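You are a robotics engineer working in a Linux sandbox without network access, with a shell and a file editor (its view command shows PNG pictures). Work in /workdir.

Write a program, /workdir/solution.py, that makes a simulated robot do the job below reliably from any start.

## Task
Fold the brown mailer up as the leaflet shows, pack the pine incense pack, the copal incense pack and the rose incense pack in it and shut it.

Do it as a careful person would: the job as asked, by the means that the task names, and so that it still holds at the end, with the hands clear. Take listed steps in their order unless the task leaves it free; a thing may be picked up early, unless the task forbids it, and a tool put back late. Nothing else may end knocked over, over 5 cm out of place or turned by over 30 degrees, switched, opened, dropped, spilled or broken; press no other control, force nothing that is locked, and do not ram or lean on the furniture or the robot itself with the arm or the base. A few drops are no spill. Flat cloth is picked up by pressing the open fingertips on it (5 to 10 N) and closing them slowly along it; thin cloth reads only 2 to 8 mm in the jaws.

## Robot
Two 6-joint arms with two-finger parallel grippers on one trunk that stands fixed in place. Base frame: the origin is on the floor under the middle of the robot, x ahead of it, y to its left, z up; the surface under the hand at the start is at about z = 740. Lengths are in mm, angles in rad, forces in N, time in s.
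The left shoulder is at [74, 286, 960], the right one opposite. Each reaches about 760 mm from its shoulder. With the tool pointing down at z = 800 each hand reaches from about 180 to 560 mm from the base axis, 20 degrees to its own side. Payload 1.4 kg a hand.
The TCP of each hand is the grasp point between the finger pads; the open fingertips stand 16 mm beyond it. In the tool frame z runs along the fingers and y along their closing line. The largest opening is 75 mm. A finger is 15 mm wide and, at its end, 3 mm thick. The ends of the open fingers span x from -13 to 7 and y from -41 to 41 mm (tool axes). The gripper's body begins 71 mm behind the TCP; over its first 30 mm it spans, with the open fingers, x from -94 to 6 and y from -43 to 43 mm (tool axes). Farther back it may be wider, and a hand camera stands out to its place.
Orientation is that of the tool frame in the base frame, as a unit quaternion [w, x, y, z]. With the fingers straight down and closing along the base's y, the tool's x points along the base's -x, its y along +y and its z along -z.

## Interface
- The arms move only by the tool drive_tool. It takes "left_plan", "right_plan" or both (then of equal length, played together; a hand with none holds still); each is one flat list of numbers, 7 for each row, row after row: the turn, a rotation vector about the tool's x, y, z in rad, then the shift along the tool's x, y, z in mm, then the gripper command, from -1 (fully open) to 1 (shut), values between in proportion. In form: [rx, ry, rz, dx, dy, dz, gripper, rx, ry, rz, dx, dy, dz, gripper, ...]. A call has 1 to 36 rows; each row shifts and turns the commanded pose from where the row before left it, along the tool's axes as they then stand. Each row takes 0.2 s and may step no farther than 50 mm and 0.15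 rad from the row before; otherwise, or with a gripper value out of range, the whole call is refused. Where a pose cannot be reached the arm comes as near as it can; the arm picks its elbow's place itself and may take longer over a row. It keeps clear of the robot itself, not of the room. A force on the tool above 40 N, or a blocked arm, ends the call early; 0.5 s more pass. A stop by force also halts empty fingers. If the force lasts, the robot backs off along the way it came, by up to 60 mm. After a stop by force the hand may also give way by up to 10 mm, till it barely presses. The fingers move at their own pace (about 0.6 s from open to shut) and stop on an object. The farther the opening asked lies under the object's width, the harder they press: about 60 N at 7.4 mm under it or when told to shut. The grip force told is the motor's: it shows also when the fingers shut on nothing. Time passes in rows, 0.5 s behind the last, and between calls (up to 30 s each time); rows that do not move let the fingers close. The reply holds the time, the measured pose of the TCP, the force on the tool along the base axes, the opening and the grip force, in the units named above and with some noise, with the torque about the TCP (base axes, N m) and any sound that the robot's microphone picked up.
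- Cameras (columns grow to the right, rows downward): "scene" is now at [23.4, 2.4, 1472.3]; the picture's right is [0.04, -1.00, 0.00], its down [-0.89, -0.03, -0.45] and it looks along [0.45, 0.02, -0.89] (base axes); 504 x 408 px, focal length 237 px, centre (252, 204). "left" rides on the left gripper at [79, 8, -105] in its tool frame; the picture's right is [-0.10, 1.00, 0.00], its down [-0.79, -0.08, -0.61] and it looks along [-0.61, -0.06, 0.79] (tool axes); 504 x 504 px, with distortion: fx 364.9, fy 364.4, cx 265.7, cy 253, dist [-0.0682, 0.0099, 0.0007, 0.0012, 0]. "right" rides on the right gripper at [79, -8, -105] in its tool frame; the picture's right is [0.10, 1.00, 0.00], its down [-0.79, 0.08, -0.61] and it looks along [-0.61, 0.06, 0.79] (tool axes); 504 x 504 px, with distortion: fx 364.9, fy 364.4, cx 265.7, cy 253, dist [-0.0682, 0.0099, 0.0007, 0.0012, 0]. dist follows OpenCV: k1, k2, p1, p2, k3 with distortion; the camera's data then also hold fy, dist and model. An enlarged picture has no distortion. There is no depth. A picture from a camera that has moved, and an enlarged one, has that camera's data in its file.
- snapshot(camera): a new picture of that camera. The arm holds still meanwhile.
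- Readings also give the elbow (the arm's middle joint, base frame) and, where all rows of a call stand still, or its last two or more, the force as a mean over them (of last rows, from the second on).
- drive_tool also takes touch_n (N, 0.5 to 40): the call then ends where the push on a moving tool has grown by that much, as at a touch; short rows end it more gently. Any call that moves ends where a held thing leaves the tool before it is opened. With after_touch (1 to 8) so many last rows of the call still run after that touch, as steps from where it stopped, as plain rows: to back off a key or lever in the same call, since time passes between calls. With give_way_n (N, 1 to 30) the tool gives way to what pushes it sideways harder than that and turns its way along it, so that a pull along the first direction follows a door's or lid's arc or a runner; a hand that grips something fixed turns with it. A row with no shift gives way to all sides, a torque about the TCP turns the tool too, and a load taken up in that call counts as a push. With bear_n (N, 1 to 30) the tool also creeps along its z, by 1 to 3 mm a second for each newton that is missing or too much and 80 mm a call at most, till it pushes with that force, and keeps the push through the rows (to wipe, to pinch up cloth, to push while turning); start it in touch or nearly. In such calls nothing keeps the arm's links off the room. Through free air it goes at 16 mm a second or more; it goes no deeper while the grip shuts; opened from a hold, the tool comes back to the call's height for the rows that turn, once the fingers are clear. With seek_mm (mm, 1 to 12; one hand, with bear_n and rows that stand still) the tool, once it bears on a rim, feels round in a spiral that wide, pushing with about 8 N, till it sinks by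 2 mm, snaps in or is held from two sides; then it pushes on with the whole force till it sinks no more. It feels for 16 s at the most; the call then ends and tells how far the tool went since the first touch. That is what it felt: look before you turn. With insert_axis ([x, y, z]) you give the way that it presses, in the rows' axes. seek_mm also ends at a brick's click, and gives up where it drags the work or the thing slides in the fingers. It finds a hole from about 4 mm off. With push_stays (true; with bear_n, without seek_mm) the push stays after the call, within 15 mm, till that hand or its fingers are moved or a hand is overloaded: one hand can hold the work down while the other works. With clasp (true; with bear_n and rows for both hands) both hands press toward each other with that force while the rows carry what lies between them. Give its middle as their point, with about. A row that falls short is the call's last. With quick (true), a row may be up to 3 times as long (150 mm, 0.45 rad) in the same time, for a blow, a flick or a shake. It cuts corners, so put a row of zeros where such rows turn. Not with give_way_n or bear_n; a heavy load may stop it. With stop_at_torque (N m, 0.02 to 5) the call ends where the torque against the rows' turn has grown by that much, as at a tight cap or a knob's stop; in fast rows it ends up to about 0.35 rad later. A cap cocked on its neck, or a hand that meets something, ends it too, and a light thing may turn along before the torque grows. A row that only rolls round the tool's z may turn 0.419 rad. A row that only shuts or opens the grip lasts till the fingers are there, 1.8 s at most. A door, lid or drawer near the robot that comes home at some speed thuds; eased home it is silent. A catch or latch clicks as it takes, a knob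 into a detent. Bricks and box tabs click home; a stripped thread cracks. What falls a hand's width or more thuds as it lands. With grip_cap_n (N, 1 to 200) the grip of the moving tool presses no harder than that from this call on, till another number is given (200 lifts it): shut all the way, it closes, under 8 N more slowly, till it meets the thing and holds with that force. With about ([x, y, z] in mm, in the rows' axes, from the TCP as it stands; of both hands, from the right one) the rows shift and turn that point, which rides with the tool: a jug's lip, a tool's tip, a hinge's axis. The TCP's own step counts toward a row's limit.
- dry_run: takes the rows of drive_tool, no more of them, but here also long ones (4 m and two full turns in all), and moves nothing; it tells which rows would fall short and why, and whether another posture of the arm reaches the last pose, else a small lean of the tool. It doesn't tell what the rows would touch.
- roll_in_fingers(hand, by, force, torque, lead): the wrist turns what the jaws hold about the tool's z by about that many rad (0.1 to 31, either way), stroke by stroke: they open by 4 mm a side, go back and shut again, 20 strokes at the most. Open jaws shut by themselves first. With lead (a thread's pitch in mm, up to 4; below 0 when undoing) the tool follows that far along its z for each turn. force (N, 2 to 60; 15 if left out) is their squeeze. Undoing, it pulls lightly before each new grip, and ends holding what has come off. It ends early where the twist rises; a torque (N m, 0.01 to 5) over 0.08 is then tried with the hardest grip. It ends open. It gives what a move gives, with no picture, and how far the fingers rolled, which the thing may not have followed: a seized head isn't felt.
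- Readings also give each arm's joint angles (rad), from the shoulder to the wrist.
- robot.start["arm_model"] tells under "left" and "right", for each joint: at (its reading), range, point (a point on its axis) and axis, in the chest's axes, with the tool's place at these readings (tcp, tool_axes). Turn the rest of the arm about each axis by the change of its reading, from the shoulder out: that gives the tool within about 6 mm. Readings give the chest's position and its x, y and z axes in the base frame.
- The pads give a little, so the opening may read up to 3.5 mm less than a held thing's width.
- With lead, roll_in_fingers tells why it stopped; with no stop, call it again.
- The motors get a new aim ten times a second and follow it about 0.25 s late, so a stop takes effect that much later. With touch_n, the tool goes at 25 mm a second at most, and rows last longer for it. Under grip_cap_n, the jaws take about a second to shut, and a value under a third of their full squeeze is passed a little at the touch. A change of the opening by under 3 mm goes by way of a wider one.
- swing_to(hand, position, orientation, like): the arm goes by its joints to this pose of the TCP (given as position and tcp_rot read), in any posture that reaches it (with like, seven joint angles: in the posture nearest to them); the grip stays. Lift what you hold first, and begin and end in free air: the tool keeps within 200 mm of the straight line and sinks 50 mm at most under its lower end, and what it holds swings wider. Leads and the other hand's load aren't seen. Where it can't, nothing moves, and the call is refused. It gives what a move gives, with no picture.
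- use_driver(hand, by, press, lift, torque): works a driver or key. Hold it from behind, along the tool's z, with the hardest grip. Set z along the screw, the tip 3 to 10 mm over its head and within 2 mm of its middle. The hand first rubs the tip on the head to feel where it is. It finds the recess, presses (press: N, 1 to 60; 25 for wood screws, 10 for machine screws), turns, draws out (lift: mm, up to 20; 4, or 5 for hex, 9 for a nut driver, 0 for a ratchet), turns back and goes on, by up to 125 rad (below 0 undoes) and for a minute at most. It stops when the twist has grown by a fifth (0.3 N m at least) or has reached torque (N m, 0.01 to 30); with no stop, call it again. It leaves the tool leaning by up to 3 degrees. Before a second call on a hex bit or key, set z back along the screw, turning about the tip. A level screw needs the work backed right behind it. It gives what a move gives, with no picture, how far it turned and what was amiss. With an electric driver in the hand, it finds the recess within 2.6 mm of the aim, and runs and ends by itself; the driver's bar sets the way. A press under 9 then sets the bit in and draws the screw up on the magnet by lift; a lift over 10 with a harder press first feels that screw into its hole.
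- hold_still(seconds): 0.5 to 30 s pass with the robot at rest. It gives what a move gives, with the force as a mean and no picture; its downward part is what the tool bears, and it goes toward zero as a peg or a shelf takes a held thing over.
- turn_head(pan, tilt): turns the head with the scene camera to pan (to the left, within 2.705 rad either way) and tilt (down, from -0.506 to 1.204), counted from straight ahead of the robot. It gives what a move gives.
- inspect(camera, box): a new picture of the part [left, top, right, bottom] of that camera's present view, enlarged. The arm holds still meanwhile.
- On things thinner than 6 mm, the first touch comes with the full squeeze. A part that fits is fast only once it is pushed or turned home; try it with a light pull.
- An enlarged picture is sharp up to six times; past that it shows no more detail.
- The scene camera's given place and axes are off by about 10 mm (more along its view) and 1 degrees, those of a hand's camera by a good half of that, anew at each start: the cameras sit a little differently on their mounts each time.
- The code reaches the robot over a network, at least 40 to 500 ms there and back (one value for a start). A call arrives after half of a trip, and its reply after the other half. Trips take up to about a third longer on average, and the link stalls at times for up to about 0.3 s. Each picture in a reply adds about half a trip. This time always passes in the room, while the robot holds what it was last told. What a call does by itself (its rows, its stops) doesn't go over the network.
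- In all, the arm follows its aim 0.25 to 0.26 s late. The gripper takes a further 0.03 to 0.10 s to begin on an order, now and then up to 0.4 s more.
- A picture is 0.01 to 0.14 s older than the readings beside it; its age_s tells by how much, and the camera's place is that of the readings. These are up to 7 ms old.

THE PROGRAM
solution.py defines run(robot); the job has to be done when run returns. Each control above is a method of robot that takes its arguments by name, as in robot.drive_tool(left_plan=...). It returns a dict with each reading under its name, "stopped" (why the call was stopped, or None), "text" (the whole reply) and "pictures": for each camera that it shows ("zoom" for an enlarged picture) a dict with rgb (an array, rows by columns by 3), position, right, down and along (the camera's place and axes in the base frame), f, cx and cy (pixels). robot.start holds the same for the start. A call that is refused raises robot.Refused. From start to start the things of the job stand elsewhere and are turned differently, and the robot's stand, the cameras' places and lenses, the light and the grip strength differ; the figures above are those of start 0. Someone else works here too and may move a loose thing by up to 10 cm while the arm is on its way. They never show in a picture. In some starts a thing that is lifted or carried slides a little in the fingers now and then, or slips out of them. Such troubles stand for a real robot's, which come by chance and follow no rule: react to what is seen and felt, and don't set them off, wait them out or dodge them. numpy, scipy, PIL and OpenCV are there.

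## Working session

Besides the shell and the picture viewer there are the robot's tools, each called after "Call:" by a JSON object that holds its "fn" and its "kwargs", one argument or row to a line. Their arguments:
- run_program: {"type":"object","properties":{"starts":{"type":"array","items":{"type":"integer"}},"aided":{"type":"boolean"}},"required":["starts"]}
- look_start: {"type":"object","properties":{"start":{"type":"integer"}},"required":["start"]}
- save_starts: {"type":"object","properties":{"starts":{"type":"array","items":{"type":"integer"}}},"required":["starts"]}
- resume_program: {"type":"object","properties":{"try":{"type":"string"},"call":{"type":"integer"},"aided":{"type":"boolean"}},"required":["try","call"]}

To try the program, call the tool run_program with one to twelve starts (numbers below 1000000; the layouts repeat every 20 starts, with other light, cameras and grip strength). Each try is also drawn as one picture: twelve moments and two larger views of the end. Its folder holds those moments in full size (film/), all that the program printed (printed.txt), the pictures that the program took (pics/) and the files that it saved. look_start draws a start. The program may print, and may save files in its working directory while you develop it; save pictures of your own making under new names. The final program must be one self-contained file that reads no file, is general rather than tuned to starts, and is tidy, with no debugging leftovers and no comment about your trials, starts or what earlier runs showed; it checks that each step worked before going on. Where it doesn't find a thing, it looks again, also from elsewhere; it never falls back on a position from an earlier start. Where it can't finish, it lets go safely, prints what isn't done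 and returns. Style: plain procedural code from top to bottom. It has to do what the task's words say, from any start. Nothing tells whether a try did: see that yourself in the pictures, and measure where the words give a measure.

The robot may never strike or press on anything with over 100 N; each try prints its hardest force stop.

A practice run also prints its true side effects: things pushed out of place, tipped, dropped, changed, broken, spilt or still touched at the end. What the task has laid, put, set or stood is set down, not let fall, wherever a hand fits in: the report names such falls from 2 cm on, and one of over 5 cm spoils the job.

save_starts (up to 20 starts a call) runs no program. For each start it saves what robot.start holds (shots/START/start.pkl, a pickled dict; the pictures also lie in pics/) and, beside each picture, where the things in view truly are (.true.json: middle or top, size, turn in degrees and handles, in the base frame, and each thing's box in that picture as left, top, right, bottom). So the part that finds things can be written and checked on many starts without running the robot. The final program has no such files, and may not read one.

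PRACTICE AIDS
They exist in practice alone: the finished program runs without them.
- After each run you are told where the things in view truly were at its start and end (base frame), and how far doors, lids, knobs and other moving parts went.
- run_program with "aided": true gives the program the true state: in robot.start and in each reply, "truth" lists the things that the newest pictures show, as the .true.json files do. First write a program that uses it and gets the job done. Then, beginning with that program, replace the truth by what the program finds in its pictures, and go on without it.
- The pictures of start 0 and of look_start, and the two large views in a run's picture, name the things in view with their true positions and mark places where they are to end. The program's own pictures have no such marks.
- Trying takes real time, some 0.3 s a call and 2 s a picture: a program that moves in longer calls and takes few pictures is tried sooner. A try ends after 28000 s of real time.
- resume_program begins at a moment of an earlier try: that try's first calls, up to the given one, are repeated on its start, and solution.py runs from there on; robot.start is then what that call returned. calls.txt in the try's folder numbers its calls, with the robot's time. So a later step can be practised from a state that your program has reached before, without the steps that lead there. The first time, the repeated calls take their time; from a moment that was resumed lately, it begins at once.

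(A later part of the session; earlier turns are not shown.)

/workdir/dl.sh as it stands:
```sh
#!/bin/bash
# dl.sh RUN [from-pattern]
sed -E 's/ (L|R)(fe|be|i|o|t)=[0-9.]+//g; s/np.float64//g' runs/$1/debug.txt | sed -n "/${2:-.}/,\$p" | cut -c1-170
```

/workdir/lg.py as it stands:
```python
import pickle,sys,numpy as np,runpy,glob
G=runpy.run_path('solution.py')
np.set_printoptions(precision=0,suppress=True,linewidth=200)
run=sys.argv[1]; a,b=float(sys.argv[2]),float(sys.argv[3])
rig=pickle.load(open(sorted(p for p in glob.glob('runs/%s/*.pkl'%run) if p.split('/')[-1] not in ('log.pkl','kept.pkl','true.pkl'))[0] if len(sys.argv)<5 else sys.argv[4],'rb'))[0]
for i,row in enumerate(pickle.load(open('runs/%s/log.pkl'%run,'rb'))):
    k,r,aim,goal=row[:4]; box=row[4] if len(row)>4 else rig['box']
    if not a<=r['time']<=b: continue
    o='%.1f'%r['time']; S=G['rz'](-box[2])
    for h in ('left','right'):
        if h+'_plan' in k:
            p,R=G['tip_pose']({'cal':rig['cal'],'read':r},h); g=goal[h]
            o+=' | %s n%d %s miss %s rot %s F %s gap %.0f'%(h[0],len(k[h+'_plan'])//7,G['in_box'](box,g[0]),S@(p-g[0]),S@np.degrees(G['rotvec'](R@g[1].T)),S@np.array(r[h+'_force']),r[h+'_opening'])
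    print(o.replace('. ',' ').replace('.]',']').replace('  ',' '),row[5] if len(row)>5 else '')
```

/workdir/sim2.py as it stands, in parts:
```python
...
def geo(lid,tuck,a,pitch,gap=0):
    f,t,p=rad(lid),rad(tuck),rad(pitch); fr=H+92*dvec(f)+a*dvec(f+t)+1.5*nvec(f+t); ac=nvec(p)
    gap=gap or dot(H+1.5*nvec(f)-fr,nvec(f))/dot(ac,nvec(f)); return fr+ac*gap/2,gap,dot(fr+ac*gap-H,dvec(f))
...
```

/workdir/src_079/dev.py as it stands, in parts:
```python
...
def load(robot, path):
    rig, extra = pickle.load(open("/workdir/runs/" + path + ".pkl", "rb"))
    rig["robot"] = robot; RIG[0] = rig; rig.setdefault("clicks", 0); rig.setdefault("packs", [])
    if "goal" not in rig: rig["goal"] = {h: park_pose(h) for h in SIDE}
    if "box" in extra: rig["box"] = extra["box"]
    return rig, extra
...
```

```bash
cd /workdir && ./dl.sh 079_start188 | cut -c1-170 | head -90
```

```text
left 13 rms 1.03 [-0.6 -1.   0.2 -2.  -2.9  3. ] [-0.4 -0.7 -0.2  0.1]
right 13 rms 1.13 [-0.1 -0.9  0.5 -0.1  1.4 -3.1] [ 0.6  0.4 -0.3 -0.3]
box [323.1  28.3  10.1] [323.2  28.4  10.1] 268 92.0
   packs [ 534.9 -290.7  -24.8] 0.79 [470.6 273.7 -16.1] 0.81 [660.8 -34.1 -88.2] 0.37 [ 509.2 -173.9   12.1] 0.76
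   locate [ 0.  -0.1 -0. ] {'back': 0, 'lid': 1} missed 0.000
   plan 50.0 0 [array([ 352., -272.,    0.]), array([284., 392.,  30.])]
   pack [ 509.2 -173.9   12.1] 4 [-0.5 -0.1 -0.2] 0.68
   pack [470.6 273.7 -16.1] 0 [-0.  -1.5 -0.5] 0.80
   packs [ 536.  -291.1  -25. ] 0.68 [282.1 390.9  29.5] 0.68 [ 349.2 -271.2    0.5] 0.63 [660.8 -34.1 -88.2] 0.38
   locate [ 0. -0. -0.] {'back': 0, 'lid': 1} missed 0.000
== sliding the blank into reach 164s call 91
   table [array([121.3, 131.5,   1.1]), array([ -52.8, -161.7,    1.8])] [ -55. -162.    0.]
   slide [306.5  22.1  10.1] [329.  50.  49.] {'left': [24, 24, 24], 'right': [24, 24, 18]} [array([ 34.7, -14.4,   0.9]), array([ 6.3, -2.8,  1.4])]  | 345 46 742 yaw -4
   slide [306.5  22.1  10.1] [329.  50.  49.] {'left': [24, 24, 24], 'right': [24, 24, 18]} [array([20.5, -8.2,  1.4]), array([8. , 0.6, 1.8])]  | 340 47 742 yaw -41 tilt
   slide [306.5  22.1  10.1] [329.  50.  49.] {'left': [24, 24, 24], 'right': [24, 24, 18]} [array([18. , -6.5,  0.8]), array([7.5, 0.3, 1.8])]  | 340 47 742 yaw -41 tilt
   locate [15.3 -6.3 -2.6] {'back': -1, 'lid': 1} missed 0.000
   true  | 344 45 742 yaw -43 tilt 0 | mine [344.3  43.7  46.4]
== sliding the blank into reach 188s call 102
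   table [array([143. ,  85.6,   4.1]), array([ -55.8, -166.9,    2.4])] [ -55. -162.    0.]
   slide [344.3  43.7  46.4] [329.  50.  49.] {'left': [24, 24, 24], 'right': [15, 18, 18]} [array([ 63.5, -20. ,   3.7]), array([ 0.9, -1.3,  2.1])]  | 339 48 742 yaw -4
   slide [344.3  43.7  46.4] [329.  50.  49.] {'left': [24, 24, 24], 'right': [15, 18, 18]} [array([ 57.8, -15.7,   3.7]), array([ 0.7, -1.3,  2. ])]  | 335 51 741 yaw -4
   slide [344.3  43.7  46.4] [329.  50.  49.] {'left': [24, 24, 24], 'right': [15, 18, 18]} [array([40.4, -6.8,  3.4]), array([ 0.6, -1.2,  2. ])]  | 322 59 742 yaw -41 t
   locate [-15.   12.1   0. ] {'back': -1, 'lid': 1} missed 0.001
   true  | 314 63 742 yaw -41 tilt 0 | mine [314.   62.1  49. ]
== sliding the blank into reach 210s call 113
   table [array([142.2,  85.7,   3.4]), array([ -55.5, -166.5,    1.8])] [ -55. -162.    0.]
   slide [314.   62.1  49. ] [329.  50.  49.] {'left': [24, 24, 24], 'right': [18, 18, 18]} [array([ 55.6, -17.5,   3.9]), array([10.2, -7.1,  2.1])]  | 329 55 742 yaw -4
   slide [314.   62.1  49. ] [329.  50.  49.] {'left': [24, 24, 24], 'right': [18, 18, 18]} [array([ 55.4, -15.8,   4. ]), array([ 9.3, -5.5,  1.8])]  | 330 55 742 yaw -4
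   slide [314.   62.1  49. ] [329.  50.  49.] {'left': [24, 24, 24], 'right': [18, 18, 18]} [array([ 51.1, -11.8,   4.1]), array([ 8.5, -4.5,  1.8])]  | 328 57 742 yaw -4
   locate [-3.9  9.1  0.1] {'back': 0, 'lid': 1} missed 0.001
   true  | 325 60 742 yaw -41 tilt 0 | mine [325.1  59.1  49.1]
== raising the back wall 232s call 124
   load 0.58 lead 0.5 slope -6.8 miss -21.9
   load 0.61 lead 3.5 slope -3.7 miss -22.2
   load 0.53 lead 6.3 slope -1.1 miss -22.5
   load 0.23 lead 7.2 slope -0.7 miss -22.7
   load -0.10 lead 7.2 slope -2.4 miss -8.5
   load 0.15 lead 7.2 slope -2.5 miss -1.4
   pinch gap 58.0  | 326 59 742 yaw -40 tilt 0
   pinch gap 58.0 F=2.7 | 326 60 742 yaw -41 tilt 0
   pinch gap 34.4  | 326 59 742 yaw -41 tilt 0
   locate [ 2.6 -2.8 -0.1] {'front': 2, 'back': 0, 'lid': 1} missed 0.000
   true  | 328 57 741 yaw -41 tilt 0 | mine [327.7  56.3  49.1]
== raising the back wall 274s call 142
   load 0.51 lead 0.5 slope -6.4 miss -23.3
   load 0.48 lead 3.5 slope -3.9 miss -23.9
   load 0.34 lead 6.3 slope -1.8 miss -25.4
   load 0.31 lead 6.3 slope -2.7 miss -5.7
   load 0.30 lead 6.3 slope -2.6 miss -1.7
   pinch gap 58.7  | 322 60 742 yaw -42 tilt 0
   pinch gap 58.0 F=0.9 | 329 64 742 yaw -42 tilt 0
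   pinch gap 44.5  | 329 63 742 yaw -42 tilt 0
   locate [ 3.4  5.  -1.2] {'front': 1, 'back': 0, 'lid': 1} missed 0.001
   true  | 331 62 742 yaw -42 tilt 0 | mine [331.   61.2  47.9]
== raising the back wall 313s call 159
   load 0.58 lead 0.5 slope -6.4 miss -21.6
   load 0.55 lead 3.5 slope -3.5 miss -22.3
   load 0.54 lead 6.0 slope -1.2 miss -22.2
   load 0.32 lead 7.0 slope -0.8 miss -22.4
   load -0.10 lead 7.0 slope -2.5 miss -8.5
   load 0.06 lead 7.0 slope -2.5 miss -1.3
   pinch gap 60.1  | 330 60 742 yaw -42 tilt 0
   pinch gap 59.6 F=0.9 | 338 65 742 yaw -41 tilt 0
   pinch gap 36.7  | 339 64 742 yaw -42 tilt 0
   locate [ 8.1  0.8 -0.2] {'front': 2, 'back': 0, 'lid': 0} missed 0.000
   true  | 339 63 742 yaw -42 tilt 0 | mine [339.2  62.1  47.7]
== raising the back wall 355s call 177
   load 0.59 lead 0.5 slope -7.0 miss -23.3
   load 0.53 lead 3.5 slope -3.8 miss -23.4
   load 0.51 lead 6.2 slope -1.2 miss -24.0
   load 0.37 lead 7.2 slope -0.8 miss -24.2
   load 0.14 lead 7.2 slope -2.5 miss -8.0
   load -0.04 lead 7.2 slope -2.4 miss -1.1
   pinch gap 61.5  | 338 61 742 yaw -42 tilt 0
   pinch gap 61.2 F=1.6 | 349 68 742 yaw -42 tilt 0
   pinch gap 46.1  | 348 67 742 yaw -42 tilt 0
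   locate [8.5 0.6 0.1] {'front': 2, 'back': 0, 'lid': 0} missed 0.000
   true  | 348 63 742 yaw -42 tilt 0 | mine [347.7  62.6  47.8]
== raising the back wall 396s call 195
   load 0.58 lead 0.5 slope -6.5 miss -21.4
   load 0.52 lead 3.5 slope -3.6 miss -21.8
   load 0.55 lead 6.0 slope -1.3 miss -22.2
   load 0.34 lead 7.0 slope -0.7 miss -22.4
   load 0.07 lead 7.0 slope -2.5 miss -9.0
   load 0.11 lead 7.0 slope -2.5 miss -0.9
   pinch gap 62.2  | 347 62 742 yaw -42 tilt 0
   pinch gap 61.6 F=0.9 | 357 67 742 yaw -42 tilt 0
   pinch gap 39.3  | 356 65 742 yaw -42 tilt 0
   locate [ 7.6 -0.6 -0.3] {'front': 2, 'back': 0, 'lid': 0} missed 0.000
   true  | 355 63 742 yaw -42 tilt 0 | mine [355.3  62.   47.5]
```

```bash
cd /workdir && python3 lg.py 079_start188 120 245 | cut -c1-170 | head -70; grep -c '!!' runs/079_start188/debug.txt; grep '!!' runs/079_start188/debug.txt | head
```

```text
125.5 | r n10 [ 135 -229  90] miss [ 2 -4 4] rot [ 1 -0 -0] F [-2 -0 1] gap 56  | 307 23 741 yaw -80 tilt 0
127.6 | r n3 [ 175 -228  30] miss [ 3 -3 5] rot [ 1 -0 -0] F [ 8 0 -0] gap 56  | 307 23 741 yaw -80 tilt 0
128.6 | r n1 [ 175 -228  30] miss [ 1 -2 0] rot [ 1 -0 -0] F [ 0 -1 0] gap 56  | 307 23 741 yaw -80 tilt 0
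129.8 | r n2 [ 175 -228  4] miss [ 1 -1 2] rot [ 1 -0 -0] F [-6 -1 1] gap 56  | 307 23 741 yaw -80 tilt 0
132.4 | r n2 [ 175 -228  4] miss [ 0 -1 -1] rot [ 1 0 -0] F [-3 -2 0] gap 36  | 307 23 741 yaw -80 tilt 0
134.5 | r n6 [ 175 -228  70] miss [-4 -2 -8] rot [ 0 1 -0] F [-1 -0 -2] gap 36  | 307 23 741 yaw -80 tilt 0
137.0 | r n8 [  3 -299  28] miss [4 1 0] rot [ 0 -1 -0] F [-0 -1 1] gap 36  | 307 23 741 yaw -80 tilt 0
138.1 | r n1 [  3 -299  28] miss [-2 1 -2] rot [ 0 -0 -0] F [ 1 -0 0] gap 36  | 307 23 741 yaw -80 tilt 0
139.3 | r n2 [  3 -299  4] miss [-1 0 0] rot [ 0 -0 -0] F [-1 2 0] gap 36  | 307 23 741 yaw -80 tilt 0
140.7 | r n2 [  3 -299  4] miss [-1 -0 -1] rot [ 0 -0 -0] F [ 0 1 -1] gap 50  | 307 23 741 yaw -80 tilt 0
142.2 | r n3 [  3 -299  90] miss [-3 0 -6] rot [ 0 1 -0] F [-0 -0 -2] gap 50  | 307 23 741 yaw -80 tilt 0
144.4 | l n7 [179 232 90] miss [-4 -0 3] rot [-0 0 -0] F [-4 1 -1] gap 56  | 307 23 741 yaw -80 tilt 0
146.3 | l n3 [214 213 30] miss [-8 -1 -0] rot [-0 1 -0] F [-6 2 0] gap 56  | 307 23 741 yaw -80 tilt 0
147.4 | l n1 [214 213 30] miss [-1 -3 -0] rot [-0 0 -0] F [ 5 -1 -1] gap 56  | 307 23 741 yaw -80 tilt 0
148.7 | l n2 [214 213  4] miss [ 1 -3 2] rot [-0 0 -0] F [-0 -0 1] gap 56  | 307 23 741 yaw -80 tilt 0
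151.3 | l n2 [214 213  4] miss [-1 -2 -1] rot [-0 0 -0] F [1 1 1] gap 36  | 307 23 741 yaw -80 tilt 0
153.3 | l n6 [214 213 70] miss [-2 -1 -7] rot [-0 1 -0] F [ 0 -0 -2] gap 36  | 307 23 741 yaw -80 tilt 0
156.0 | l n9 [ 52 372 28] miss [ 2 -0 1] rot [-0 -0 -0] F [0 0 1] gap 36  | 307 23 741 yaw -80 tilt 0
157.0 | l n1 [ 52 372 28] miss [-1 -1 -1] rot [-0 0 -0] F [ 0 0 -1] gap 36  | 307 23 741 yaw -80 tilt 0
158.2 | l n2 [ 52 372  4] miss [-0 -1 0] rot [-0 0 -0] F [-1 -0 2] gap 36  | 307 23 741 yaw -80 tilt 0
159.6 | l n2 [ 52 372  4] miss [-1 -2 -0] rot [-0 0 -0] F [0 0 1] gap 50  | 307 23 741 yaw -80 tilt 0
161.0 | l n3 [ 52 372 90] miss [-0 -2 -5] rot [-0 1 -0] F [-1 1 -2] gap 50  | 307 23 741 yaw -80 tilt 0
163.9 | l n10 [ 55 405 220] miss [-2 -1 -5] rot [-0 1 0] F [-0 -0 -2] gap 72 | r n10 [ -95 -442 220] miss [ 0 -1 -4] rot [ 0 0 -1] F [ 1 0 -1] gap 73  | 307 23 741 yaw -8
169.5 | l n9 [123 134 80] miss [-4 0 2] rot [-0 -0 0] F [-7 4 0] gap 0 | r n9 [ -55 -162  80] miss [ 5 -2 4] rot [ 0 -0 -0] F [-5 -2 0] gap 0  | 307 23 741 yaw -80 tilt 0
171.1 | l n3 [123 134 12] miss [-4 -2 3] rot [-0 0 0] F [-3 3 1] gap 0 | r n3 [ -55 -162  12] miss [ 5 -1 4] rot [ 0 -0 -0] F [-1 0 1] gap 0  | 307 23 741 yaw -80 tilt 0
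172.1 | l n1 [123 134 12] miss [-4 0 -1] rot [-0 0 0] F [-2 2 1] gap 0 | r n1 [ -55 -162  12] miss [ 1 -1 1] rot [ 0 -0 -0] F [2 1 0] gap 0  | 307 23 741 yaw -80 tilt 0
173.9 | l n5 [123 134  0] miss [-2 -3 1] rot [-0 0 -0] F [-3 2 3] gap 0 | r n5 [ -55 -162  0] miss [2 0 2] rot [ 1 -1 -0] F [1 0 4] gap 0  | 307 23 742 yaw -80 tilt 0
178.0 | l n16 [ 38 205  0] miss [ 32 -20  1] rot [-4 -7 -1] F [ 8 -3 7] gap 0 | r n16 [ 86 -137  0] miss [ 6 -4 1] rot [-0 -2 -0] F [-8 -5 4] gap 0  | 345 46 742 yaw -43 
179.0 | l n1 [ 38 205  0] miss [ 19 -12  1] rot [-2 -4 -1] F [ 5 -4 6] gap 0 | r n1 [ 86 -137  0] miss [ 8 -1 2] rot [ 1 -2 -0] F [4 0 2] gap 0  | 340 47 742 yaw -41 tilt
179.9 | l n1 [ 38 205  0] miss [ 17 -10  1] rot [-2 -4 -1] F [ 6 -5 8] gap 0 | r n1 [ 86 -137  0] miss [ 7 -1 2] rot [ 1 -2 -0] F [3 0 3] gap 0  | 340 47 742 yaw -41 tilt
181.5 | l n1 [ 38 205  0] miss [ 6 -4 2] rot [-1 -1 -1] F [ 1 -1 -0] gap 0 | r n1 [ 86 -137  0] miss [ 6 -2 2] rot [ 0 -1 -0] F [ 2 1 -0] gap 0  | 339 47 742 yaw -41 tilt
183.8 | l n7 [125 141 82] miss [ 13 -40 -0] rot [-12 -4 -1] F [ 0 -0 -1] gap 0 | r n7 [ -52 -181  82] miss [-5 -5 5] rot [-1 1 -1] F [-1 0 -0] gap 0  | 344 45 742 yaw -43
187.7 | l n15 [238 206 160] miss [ 6 -24 -6] rot [-12 -4 -2] F [-3 0 -1] gap 0 | r n15 [-275 -240 160] miss [-1 -4 13] rot [-1 1 -0] F [ 2 -4 0] gap 0  | 344 45 742 yaw -
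193.8 | l n15 [123 134 80] miss [ 13 -37 11] rot [-12 -5 -0] F [-1 2 0] gap 0 | r n15 [ -55 -162  80] miss [-2 -7 13] rot [-1 -0 -1] F [-5 1 0] gap 0  | 344 45 742 yaw -4
195.2 | l n3 [123 134 12] miss [ 19 -52 13] rot [-12 -5 -1] F [0 3 1] gap 0 | r n3 [ -55 -162  12] miss [ -0 -10 17] rot [-1 -0 -1] F [ 4 -1 1] gap 0  | 344 45 742 yaw -4
196.2 | l n1 [123 134 12] miss [ 18 -45  4] rot [-12 -5 -1] F [ 0 -2 -0] gap 0 | r n1 [ -55 -162  12] miss [-2 -6 9] rot [-1 0 -1] F [-5 1 1] gap 0  | 344 45 742 yaw -43 
198.1 | l n5 [123 134  0] miss [ 20 -48  4] rot [-12 -5 -1] F [ 1 -2 2] gap 0 | r n5 [ -55 -162  0] miss [-1 -5 2] rot [-1 0 -1] F [ 4 -2 2] gap 0  | 344 45 742 yaw -43 t
200.5 | l n8 [111 155  0] miss [ 29 -60  4] rot [-14 -6 -2] F [ 2 -4 6] gap 0 | r n8 [ -54 -149  0] miss [-0 -2 2] rot [-1 -0 -0] F [ 2 -3 2] gap 0  | 339 48 742 yaw -43 
201.5 | l n1 [111 155  0] miss [ 28 -53  4] rot [-13 -6 -1] F [ 1 -3 9] gap 0 | r n1 [ -54 -149  0] miss [-0 -1 2] rot [-1 0 -0] F [ 1 -2 1] gap 0  | 335 51 741 yaw -42 t
202.5 | l n1 [111 155  0] miss [ 23 -34  3] rot [-9 -5 -1] F [ 1 -3 9] gap 0 | r n1 [ -54 -149  0] miss [-0 -1 2] rot [-1 0 -0] F [-0 -1 2] gap 0  | 322 59 742 yaw -41 ti
203.6 | l n1 [111 155  0] miss [ 16 -17  4] rot [-5 -4 -1] F [-0 -0 7] gap 0 | r n1 [ -54 -149  0] miss [-0 -1 2] rot [-1 0 -0] F [ 1 -2 2] gap 0  | 309 65 742 yaw -40 ti
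206.0 | l n8 [138 131 84] miss [ 14 -29 -5] rot [-12 -4 -1] F [-0 -1 -1] gap 0 | r n8 [ -56 -177  82] miss [-3 -1 1] rot [-1 1 -1] F [ 0 1 -3] gap 0  | 314 63 742 yaw -41
209.9 | l n15 [238 206 160] miss [ 5 -23 -4] rot [-12 -4 -2] F [-2 1 -0] gap 0 | r n15 [-275 -240 160] miss [-1 -6 14] rot [-1 1 -0] F [ 0 -3 0] gap 0  | 314 63 742 yaw -
215.9 | l n15 [123 134 80] miss [ 12 -39  2] rot [-13 -4 -0] F [ 3 -4 -1] gap 0 | r n15 [ -55 -162  80] miss [-1 -8 12] rot [-1 0 -1] F [-9 3 -1] gap 0  | 314 63 742 yaw 
217.3 | l n3 [123 134 12] miss [ 17 -54  4] rot [-12 -4 -1] F [-1 1 1] gap 0 | r n3 [ -55 -162  12] miss [ 0 -10 14] rot [-1 -0 -1] F [-2 1 2] gap 0  | 314 63 742 yaw -41
218.4 | l n1 [123 134 12] miss [ 17 -45 -3] rot [-12 -4 -1] F [-1 -0 0] gap 0 | r n1 [ -55 -162  12] miss [-1 -5 6] rot [-1 0 -1] F [-2 -0 1] gap 0  | 314 63 742 yaw -41 
220.2 | l n5 [123 134  0] miss [ 19 -48  3] rot [-13 -4 -1] F [-2 2 6] gap 0 | r n5 [ -55 -162  0] miss [-0 -5 2] rot [-1 0 -1] F [-5 1 3] gap 0  | 314 63 742 yaw -41 til
222.6 | l n8 [124 115  0] miss [ 23 -53  4] rot [-14 -5 -1] F [-0 2 2] gap 0 | r n8 [ -54 -181  0] miss [ 1 -12  2] rot [-3 -1 -0] F [-4 1 1] gap 0  | 329 55 742 yaw -42 
223.7 | l n1 [124 115  0] miss [ 24 -52  4] rot [-13 -5 -1] F [-1 2 3] gap 0 | r n1 [ -54 -181  0] miss [ 2 -11  2] rot [-3 -1 -0] F [ 5 -3 2] gap 0  | 330 55 742 yaw -42
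224.8 | l n1 [124 115  0] miss [ 25 -46  4] rot [-12 -5 -1] F [0 0 4] gap 0 | r n1 [ -54 -181  0] miss [ 2 -9 2] rot [-3 -1 -0] F [ 2 -1 3] gap 0  | 328 57 742 yaw -42 ti
225.9 | l n1 [124 115  0] miss [ 22 -35  4] rot [-10 -5 -1] F [ 1 -2 4] gap 0 | r n1 [ -54 -181  0] miss [ 2 -7 2] rot [-2 -1 -0] F [-2 -0 3] gap 0  | 324 60 742 yaw -40 
228.3 | l n8 [145 113 84] miss [ 12 -28  3] rot [-12 -4 -1] F [ 0 0 -3] gap 0 | r n8 [ -53 -183  82] miss [-3 0 1] rot [-1 1 -1] F [-2 1 -1] gap 0  | 325 60 742 yaw -41 t
232.3 | l n15 [238 206 160] miss [ 5 -22 -5] rot [-12 -4 -2] F [ 1 0 -1] gap 0 | r n15 [-275 -240 160] miss [-1 -5 13] rot [-1 1 -0] F [ 1 -1 -1] gap 0  | 325 60 742 yaw 
237.3 | l n12 [-88 -48 60] miss [ 10 -36 28] rot [-12 -4 -1] F [2 6 1] gap 73  | 325 60 742 yaw -41 tilt 0
238.8 | l n3 [-86 -58  9] miss [ 12 -45 31] rot [-12 -4 -1] F [0 5 1] gap 73  | 325 60 742 yaw -41 tilt 0
239.8 | l n1 [-86 -58  9] miss [ 14 -40 22] rot [-12 -5 -1] F [-2 -4 0] gap 73  | 325 60 742 yaw -41 tilt 0
242.1 | l n7 [-85 -60  2] miss [ 20 -33  5] rot [-9 -5 -0] F [ 1 8 20] gap 73  | 325 60 742 yaw -41 tilt 0
243.3 | l n2 [-85 -60  2] miss [ 22 -34  5] rot [-8 -5 -0] F [-3 5 20] gap 73  | 325 60 742 yaw -41 tilt 0
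244.6 | l n2 [-85 -60  4] miss [ 22 -34  1] rot [-8 -5 0] F [-3 1 18] gap 73  | 325 60 742 yaw -41 tilt 0
0
```

```bash
cd /workdir && python3 - <<'E'
import pickle,numpy as np
np.set_printoptions(precision=2,suppress=True,linewidth=200)
L=pickle.load(open('runs/079_start188/log.pkl','rb'))
for k,r,aim,goal,box,live in L:
    if 179<r['time']<184:
        print(r['time'],r['stopped'],[l for l in r['text'].split('\n') if not l.startswith(('time','left_','right_','chest','head'))])
        for h in ('left_plan','right_plan'): print(np.array(k[h]).reshape(-1,7))
E
grep -n "^9[5-9]\|^10[0-9]" runs/079_start188/calls.txt | cut -c1-200 | head -20
```

```text
179.9 None ["left joints allow a turn about the tool's z of: [1.222, -2.967]", "right joints allow a turn about the tool's z of: [3.491, -0.524]"]
[[ 0.04  0.04 -0.01 10.62 -9.    2.1   1.  ]]
[[-0.02 -0.    0.01 -0.66  5.13  1.98  1.  ]]
181.5 None ["left joints allow a turn about the tool's z of: [1.222, -2.967]", "right joints allow a turn about the tool's z of: [3.491, -0.524]"]
[[ 0.04  0.04 -0.01  9.85 -8.94  2.12  1.  ]]
[[-0.02 -0.    0.   -0.72  4.7   1.85  1.  ]]
183.8 None ["left joints allow a turn about the tool's z of: [1.222, -3.142]", "right joints allow a turn about the tool's z of: [0.349, -0.524]"]
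[[ -0.08  -0.09   0.03 -22.35  16.66 -10.45   1.  ]
 [ -0.08  -0.09   0.04 -23.38  17.83 -10.71   1.  ]
 [ -0.    -0.     0.     6.63  -6.01  -9.94   1.  ]
 [ -0.    -0.     0.     3.41  -6.52 -15.53   1.  ]
 [ -0.    -0.     0.     3.41  -6.53 -15.53   1.  ]
 [ -0.    -0.     0.     3.42  -6.53 -15.53   1.  ]
 [ -0.    -0.     0.     3.42  -6.54 -15.52   1.  ]]
[[  0.01   0.01   0.01   4.19   0.08  -5.96   1.  ]
 [  0.01   0.01   0.01   4.25  -0.14  -5.96   1.  ]
 [  0.     0.     0.     3.59   0.77 -12.97   1.  ]
 [  0.     0.    -0.    -0.51   4.06 -16.68   1.  ]
 [  0.     0.     0.    -0.51   4.07 -16.67   1.  ]
 [  0.     0.     0.    -0.5    4.09 -16.65   1.  ]
 [  0.     0.     0.    -0.5    4.1  -16.64   1.  ]]
95:95 173.9 s drive_tool
96:96 178.0 s drive_tool
97:97 179.0 s drive_tool
98:98 179.9 s drive_tool
99:99 181.5 s drive_tool
100:100 183.8 s drive_tool
101:101 187.7 s drive_tool
102:102 188.0 s inspect
103:103 193.8 s drive_tool
104:104 195.2 s drive_tool
105:105 196.2 s drive_tool
106:106 198.1 s drive_tool
107:107 200.5 s drive_tool
108:108 201.5 s drive_tool
109:109 202.5 s drive_tool
```

```bash
cd /workdir && python3 - <<'E'
import pickle,numpy as np,glob
from scipy.spatial.transform import Rotation
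np.set_printoptions(precision=2,suppress=True,linewidth=200)
L=pickle.load(open('runs/079_start188/log.pkl','rb'))
for k,r,aim,goal,box,live in L:
    if 181<r['time']<182: print(r['text']); print({a:b for a,b in r.items() if a!='text'}.keys())
# free-air offsets between aim and reading
for run in sorted(glob.glob('runs/07[789]_start*')):
    try: L=pickle.load(open(run+'/log.pkl','rb'))
    except Exception: continue
    out=[]; t0=0; mx=[0,0]
    for k,r,aim,goal,box,live in L:
        for h in ('left','right'):
            if h+'_plan' in k and not goal[h][3].any() and goal[h][0][2]>740+85 and not r['stopped']:
                w,x,y,z=r[h+'_tcp_rot']; d=np.linalg.norm(aim[h][0]-r[h+'_position']); a=np.linalg.norm((Rotation.from_quat((x,y,z,w))*Rotation.from_matrix(aim[h][1]).inv()).as_rotvec())
                if d>16 or a>.045: out.append('%s%.0f:%.0f/%.2f'%(h[0],r['time'],d,a))
                else: mx=[max(mx[0],d),max(mx[1],a)]
    print(run[5:],'%.0f %.3f'%tuple(mx),len(out),*out[:9])
E
```

```text
time: 181.5
left_position: [312.2, 230.7, 758.4]
left_tcp_rot: [-0.135, 0.494, 0.849, -0.13]
left_force: [1.6, -0.5, -0.3]
left_ft_torque: [0.0, 0.01, 0.02]
left_opening: 0.0
left_grasp_force: 39.0
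left_joint angles: [0.274, 0.716, 0.0, 1.892, 0.866, 1.389, -0.808]
left_elbow: [245.9, 248.1, 1158.9]
right_position: [419.9, -99.1, 757.2]
right_tcp_rot: [0.082, 0.808, -0.567, -0.142]
right_force: [2.1, 1.0, -0.3]
right_ft_torque: [0.0, -0.04, -0.04]
right_opening: 0.0
right_grasp_force: 39.0
right_joint angles: [0.536, 1.066, 0.0, 1.134, 1.211, 1.381, -1.408]
right_elbow: [275.9, -172.0, 1087.9]
left joints allow a turn about the tool's z of: [1.222, -2.967]
right joints allow a turn about the tool's z of: [3.491, -0.524]
chest position: [-0.1, 0.2, 960.1]
chest axes: [[1.0, 0.0, 0.0], [0.0, 1.0, 0.0], [0.0, 0.0, 1.0]]
head pan, tilt: [-0.072, 1.084]
dict_keys(['stopped', 'time', 'left_position', 'left_tcp_rot', 'left_force', 'left_ft_torque', 'left_opening', 'left_grasp_force', 'left_joint angles', 'left_elbow', 'right_position', 'right_tcp_rot', 'right_force', 'right_ft_torque', 'right_opening', 'right_grasp_force', 'right_joint angles', 'right_elbow', "left joints allow a turn about the tool's z of", "right joints allow a turn about the tool's z of", 'chest position', 'chest axes', 'head pan, tilt'])
077_start127 10 0.025 0
077_start137 14 0.045 45 l201:8/0.07 r201:17/0.05 l220:9/0.07 r220:19/0.05 r253:10/0.06 l254:7/0.08 r256:9/0.05 l262:11/0.08 l281:14/0.08
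077_start140 13 0.036 0
077_start141 12 0.031 2 r599:20/0.03 r628:19/0.04
077_start142 9 0.023 0
077_start143 13 0.032 0
077_start145 14 0.043 0
077_start146 15 0.040 0
077_start148 14 0.041 0
077_start152 15 0.040 0
077_start154 9 0.037 0
077_start159 13 0.038 0
078_start157 7 0.018 0
078_start162 10 0.030 0
078_start166 12 0.035 2 r611:17/0.03 r641:17/0.03
078_start167 14 0.035 0
078_start168 12 0.029 0
078_start169 11 0.038 0
078_start170 13 0.037 0
078_start173 15 0.043 7 l428:10/0.05 l431:9/0.05 l444:9/0.05 l455:11/0.05 l457:8/0.05 l467:11/0.05 l470:8/0.05
078_start174 14 0.042 2 l820:12/0.05 l831:13/0.05
078_start175 15 0.043 0
078_start176 11 0.040 1 r604:17/0.04
078_start178 14 0.027 1 r737:18/0.03
079_start177 11 0.031 0
079_start180 16 0.035 0
079_start181 13 0.036 2 r720:21/0.04 r752:19/0.04
079_start183 13 0.034 0
079_start184 13 0.032 0
079_start185 12 0.036 0
079_start186 14 0.044 3 r500:7/0.05 r723:17/0.04 r757:16/0.03
079_start188 15 0.023 18 l188:22/0.23 l210:21/0.23 l232:20/0.23 l270:29/0.23 l274:20/0.23 l310:34/0.23 l313:21/0.23 l351:31/0.22 l355:22/0.23
079_start191 14 0.041 2 r686:24/0.05 r719:17/0.02
079_start192 9 0.037 0
079_start194 15 0.040 0
079_start199 15 0.045 37 l480:9/0.05 l481:9/0.05 l482:8/0.05 l488:9/0.05 l510:8/0.05 l520:7/0.05 l530:6/0.05 l550:12/0.05 l551:5/0.05
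```

```bash
cd /workdir && python3 - <<'E'
import pickle,numpy as np,glob
from scipy.spatial.transform import Rotation
def off(r,aim,h):
    w,x,y,z=r[h+'_tcp_rot']; return np.linalg.norm(aim[h][0]-r[h+'_position']), np.linalg.norm((Rotation.from_quat((x,y,z,w))*Rotation.from_matrix(aim[h][1]).inv()).as_rotvec())
for run,a,b in (('079_start188',172,184),('077_start137',150,202),('079_start199',440,482),('078_start173',395,430)):
    L=pickle.load(open('runs/'+run+'/log.pkl','rb')); t0=0; print(run)
    for k,r,aim,goal,box,live in L:
        n=max(len(k.get(h+'_plan',[])) for h in ('left','right'))//7
        if a<r['time']<b: print('  %.1f extra %.1f'%(r['time'],r['time']-t0-.2*n),*['%s %.0f/%.2f F%.0f'%(h[0],*off(r,aim,h),np.linalg.norm(r[h+'_force'])) for h in ('left','right')],(r['stopped'] or '')[:90],end=';')
        t0=r['time']
    print()
big=[]
for run in sorted(glob.glob('runs/079_start*')):
    L=pickle.load(open(run+'/log.pkl','rb'))
    big+=[(*off(r,aim,h),run[-3:],r['time']) for k,r,aim,goal,box,live in L for h in ('left','right') if run[-3:]!='188']
print(sorted(big)[-4:]); print(sorted(big,key=lambda b:b[1])[-4:])
E
```

```text
079_start188
  172.1 extra 0.8 l 6/0.01 F3 r 6/0.01 F2 ;  173.9 extra 0.8 l 11/0.01 F5 r 9/0.00 F4 ;  178.0 extra 0.9 l 47/0.19 F11 r 16/0.05 F10 ;  179.0 extra 0.8 l 47/0.19 F9 r 14/0.03 F4 ;  179.9 extra 0.7 l 58/0.24 F12 r 15/0.02 F4 ;  181.5 extra 1.4 l 59/0.25 F2 r 18/0.03 F2 ;  183.8 extra 0.9 l 38/0.23 F1 r 11/0.02 F1 ;
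077_start137
  150.1 extra 0.7 l 4/0.01 F2 r 6/0.01 F2 ;  152.8 extra 0.7 l 3/0.01 F2 r 5/0.01 F3 ;  158.1 extra 2.9 l 5/0.01 F9 r 4/0.01 F4 ;  159.5 extra 0.8 l 4/0.01 F9 r 7/0.01 F1 ;  160.4 extra 0.7 l 3/0.01 F6 r 6/0.01 F2 ;  162.0 extra 0.6 l 10/0.02 F4 r 10/0.01 F6 ;  167.5 extra 0.9 l 55/0.21 F12 r 20/0.06 F9 ;  168.6 extra 0.9 l 41/0.17 F2 r 22/0.07 F1 stopped in row 1 (left hand): the force on the tool passed its limit at 40 N (the readings;  170.3 extra 0.7 l 35/0.14 F7 r 18/0.05 F6 ;  172.4 extra 0.7 l 6/0.02 F4 r 6/0.01 F3 ;  176.1 extra 0.7 l 6/0.03 F4 r 5/0.02 F3 ;  181.5 extra 2.0 l 5/0.04 F5 r 1/0.02 F2 ;  182.8 extra 0.7 l 8/0.04 F4 r 4/0.02 F3 ;  183.6 extra 0.6 l 5/0.02 F5 r 4/0.01 F4 ;  185.3 extra 0.7 l 13/0.03 F3 r 17/0.05 F11 ;  189.0 extra 0.7 l 59/0.22 F10 r 19/0.05 F7 ;  190.2 extra 1.0 l 67/0.26 F1 r 22/0.07 F1 stopped in row 1 (left hand): the force on the tool passed its limit at 40 N (the readings;  192.7 extra 0.7 l 58/0.22 F12 r 17/0.05 F6 ;  193.5 extra 0.6 l 19/0.09 F4 r 16/0.05 F6 ;  194.9 extra 1.2 l 8/0.02 F1 r 19/0.05 F1 ;  197.1 extra 0.6 l 11/0.08 F3 r 11/0.04 F7 ;  200.8 extra 0.7 l 8/0.07 F4 r 17/0.05 F3 ;
079_start199
  441.9 extra 0.6 l 111/0.33 F24 r 44/0.05 F23 ;  443.1 extra 0.6 l 111/0.33 F24 r 55/0.07 F26 ;  444.2 extra 0.5 l 111/0.33 F24 r 64/0.08 F29 ;  445.2 extra 0.6 l 111/0.33 F24 r 59/0.05 F31 ;  446.2 extra 0.6 l 112/0.33 F24 r 66/0.07 F33 ;  448.0 extra -0.4 l 123/0.37 F4 r 101/0.42 F3 stopped in row 7 (left hand): the force on the tool passed its limit at 40 N (the readings;  451.6 extra 0.6 l 113/0.34 F24 r 4/0.01 F2 ;  453.8 extra 0.6 l 13/0.04 F2 r 4/0.01 F2 ;  456.8 extra 0.6 l 8/0.04 F2 r 1/0.01 F6 ;  461.8 extra 2.6 l 8/0.04 F2 r 2/0.01 F4 ;  462.6 extra 0.6 l 8/0.04 F2 r 1/0.01 F2 ;  464.5 extra 0.5 l 8/0.04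 F2 r 13/0.03 F8 ;  466.9 extra 0.8 l 8/0.04 F0 r 43/0.13 F5 stopped in row 8 (right hand): the held thing left the tool; the commanded pose is now the;  469.3 extra 0.6 l 8/0.04 F0 r 40/0.11 F16 ;  471.1 extra 0.6 l 8/0.04 F1 r 65/0.20 F24 ;  472.2 extra 0.5 l 8/0.04 F1 r 25/0.05 F13 ;  475.8 extra 0.6 l 8/0.04 F1 r 6/0.03 F3 ;  476.6 extra 0.6 l 8/0.04 F0 r 5/0.02 F2 ;  478.0 extra 0.6 l 8/0.04 F1 r 33/0.09 F13 ;  480.4 extra 0.6 l 9/0.05 F1 r 33/0.09 F12 ;  481.1 extra 0.5 l 9/0.05 F3 r 33/0.09 F12 ;
078_start173
  395.3 extra 1.0 l 2/0.01 F1 r 3/0.02 F7 ;  399.4 extra 2.9 l 1/0.01 F2 r 3/0.01 F2 ;  400.9 extra 0.9 l 2/0.01 F2 r 2/0.01 F3 ;  402.1 extra 1.0 l 4/0.01 F2 r 2/0.01 F2 ;  404.4 extra 0.9 l 54/0.15 F26 r 2/0.01 F2 ;  405.8 extra 1.0 l 47/0.12 F24 r 2/0.01 F2 ;  407.1 extra 0.9 l 46/0.12 F26 r 2/0.01 F2 ;  413.2 extra 5.7 l 46/0.12 F25 r 2/0.01 F1 ;  415.4 extra 1.0 l 44/0.11 F27 r 2/0.01 F2 ;  418.0 extra 1.4 l 38/0.07 F23 r 2/0.01 F2 ;  421.2 extra 1.6 l 64/0.20 F20 r 2/0.01 F2 ;  423.0 extra 1.0 l 20/0.05 F14 r 2/0.01 F2 ;  425.0 extra 1.6 l 24/0.07 F3 r 2/0.01 F2 ;  426.3 extra 0.9 l 24/0.07 F3 r 2/0.01 F1 ;  428.5 extra 1.0 l 10/0.05 F2 r 2/0.01 F2 ;
[(np.float64(122.41107125151478), np.float64(0.35265002180212923), '186', 475.0), (np.float64(123.15251810154416), np.float64(0.3716918513061943), '199', 448.0), (np.float64(127.21325245762583), np.float64(0.36451784210117694), '194', 396.5), (np.float64(127.6602336494034), np.float64(0.36956548827993674), '194', 399.2)]
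[(np.float64(111.52963720842325), np.float64(0.3940874379842023), '185', 969.6), (np.float64(112.76253805242511), np.float64(0.3984795918090633), '177', 869.6), (np.float64(98.94337065103608), np.float64(0.413369925558224), '199', 384.4), (np.float64(101.04702490102567), np.float64(0.41713173779732604), '199', 448.0)]
```

```bash
cd /workdir && cat > s2c.py <<'E'
from sim2 import *
from scipy.optimize import brentq
def pit(l,t,a,g=49): return brentq(lambda p:geo(l,t,a,p)[1]-g,0,42)
for l,t,a in ((20,111,52),(20,113,52),(25,116,52),(31,116,52),(37,116,51),(43,116,50),(49,116,47),(55,115,45),(55,115,43),(61,113,41),(61,113,39)):
    print(l,t,a,[ '%d:%.1f r%.0f'%(p,*geo(l,t,a,p)[1:]) for p in (10,15,20,25,30,35)])
E
python3 s2c.py
```

```text
20 111 52 ['10:51.4 r66', '15:50.8 r70', '20:50.6 r75', '25:50.8 r79', '30:51.4 r84', '35:52.4 r88']
20 113 52 ['10:50.7 r64', '15:50.1 r69', '20:50.0 r73', '25:50.1 r77', '30:50.7 r82', '35:51.7 r86']
25 116 52 ['10:50.6 r57', '15:49.6 r62', '20:49.1 r66', '25:48.9 r71', '30:49.1 r75', '35:49.6 r79']
31 116 52 ['10:52.4 r52', '15:50.9 r57', '20:49.8 r61', '25:49.2 r65', '30:48.9 r70', '35:49.0 r74']
37 116 51 ['10:53.9 r47', '15:51.8 r52', '20:50.2 r56', '25:49.1 r61', '30:48.4 r65', '35:48.0 r69']
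43 116 50 ['10:56.2 r41', '15:53.3 r46', '20:51.2 r51', '25:49.5 r56', '30:48.3 r61', '35:47.6 r65']
49 116 47 ['10:57.1 r37', '15:53.6 r43', '20:50.8 r48', '25:48.6 r53', '30:47.0 r57', '35:45.8 r62']
55 115 45 ['10:60.7 r31', '15:56.0 r38', '20:52.4 r44', '25:49.6 r50', '30:47.4 r54', '35:45.7 r59']
55 115 43 ['10:58.1 r34', '15:53.7 r41', '20:50.2 r46', '25:47.5 r51', '30:45.4 r56', '35:43.7 r60']
61 113 41 ['10:63.3 r28', '15:57.3 r36', '20:52.8 r43', '25:49.2 r48', '30:46.5 r53', '35:44.3 r58']
61 113 39 ['10:60.4 r31', '15:54.7 r39', '20:50.3 r45', '25:47.0 r51', '30:44.3 r55', '35:42.3 r60']
```

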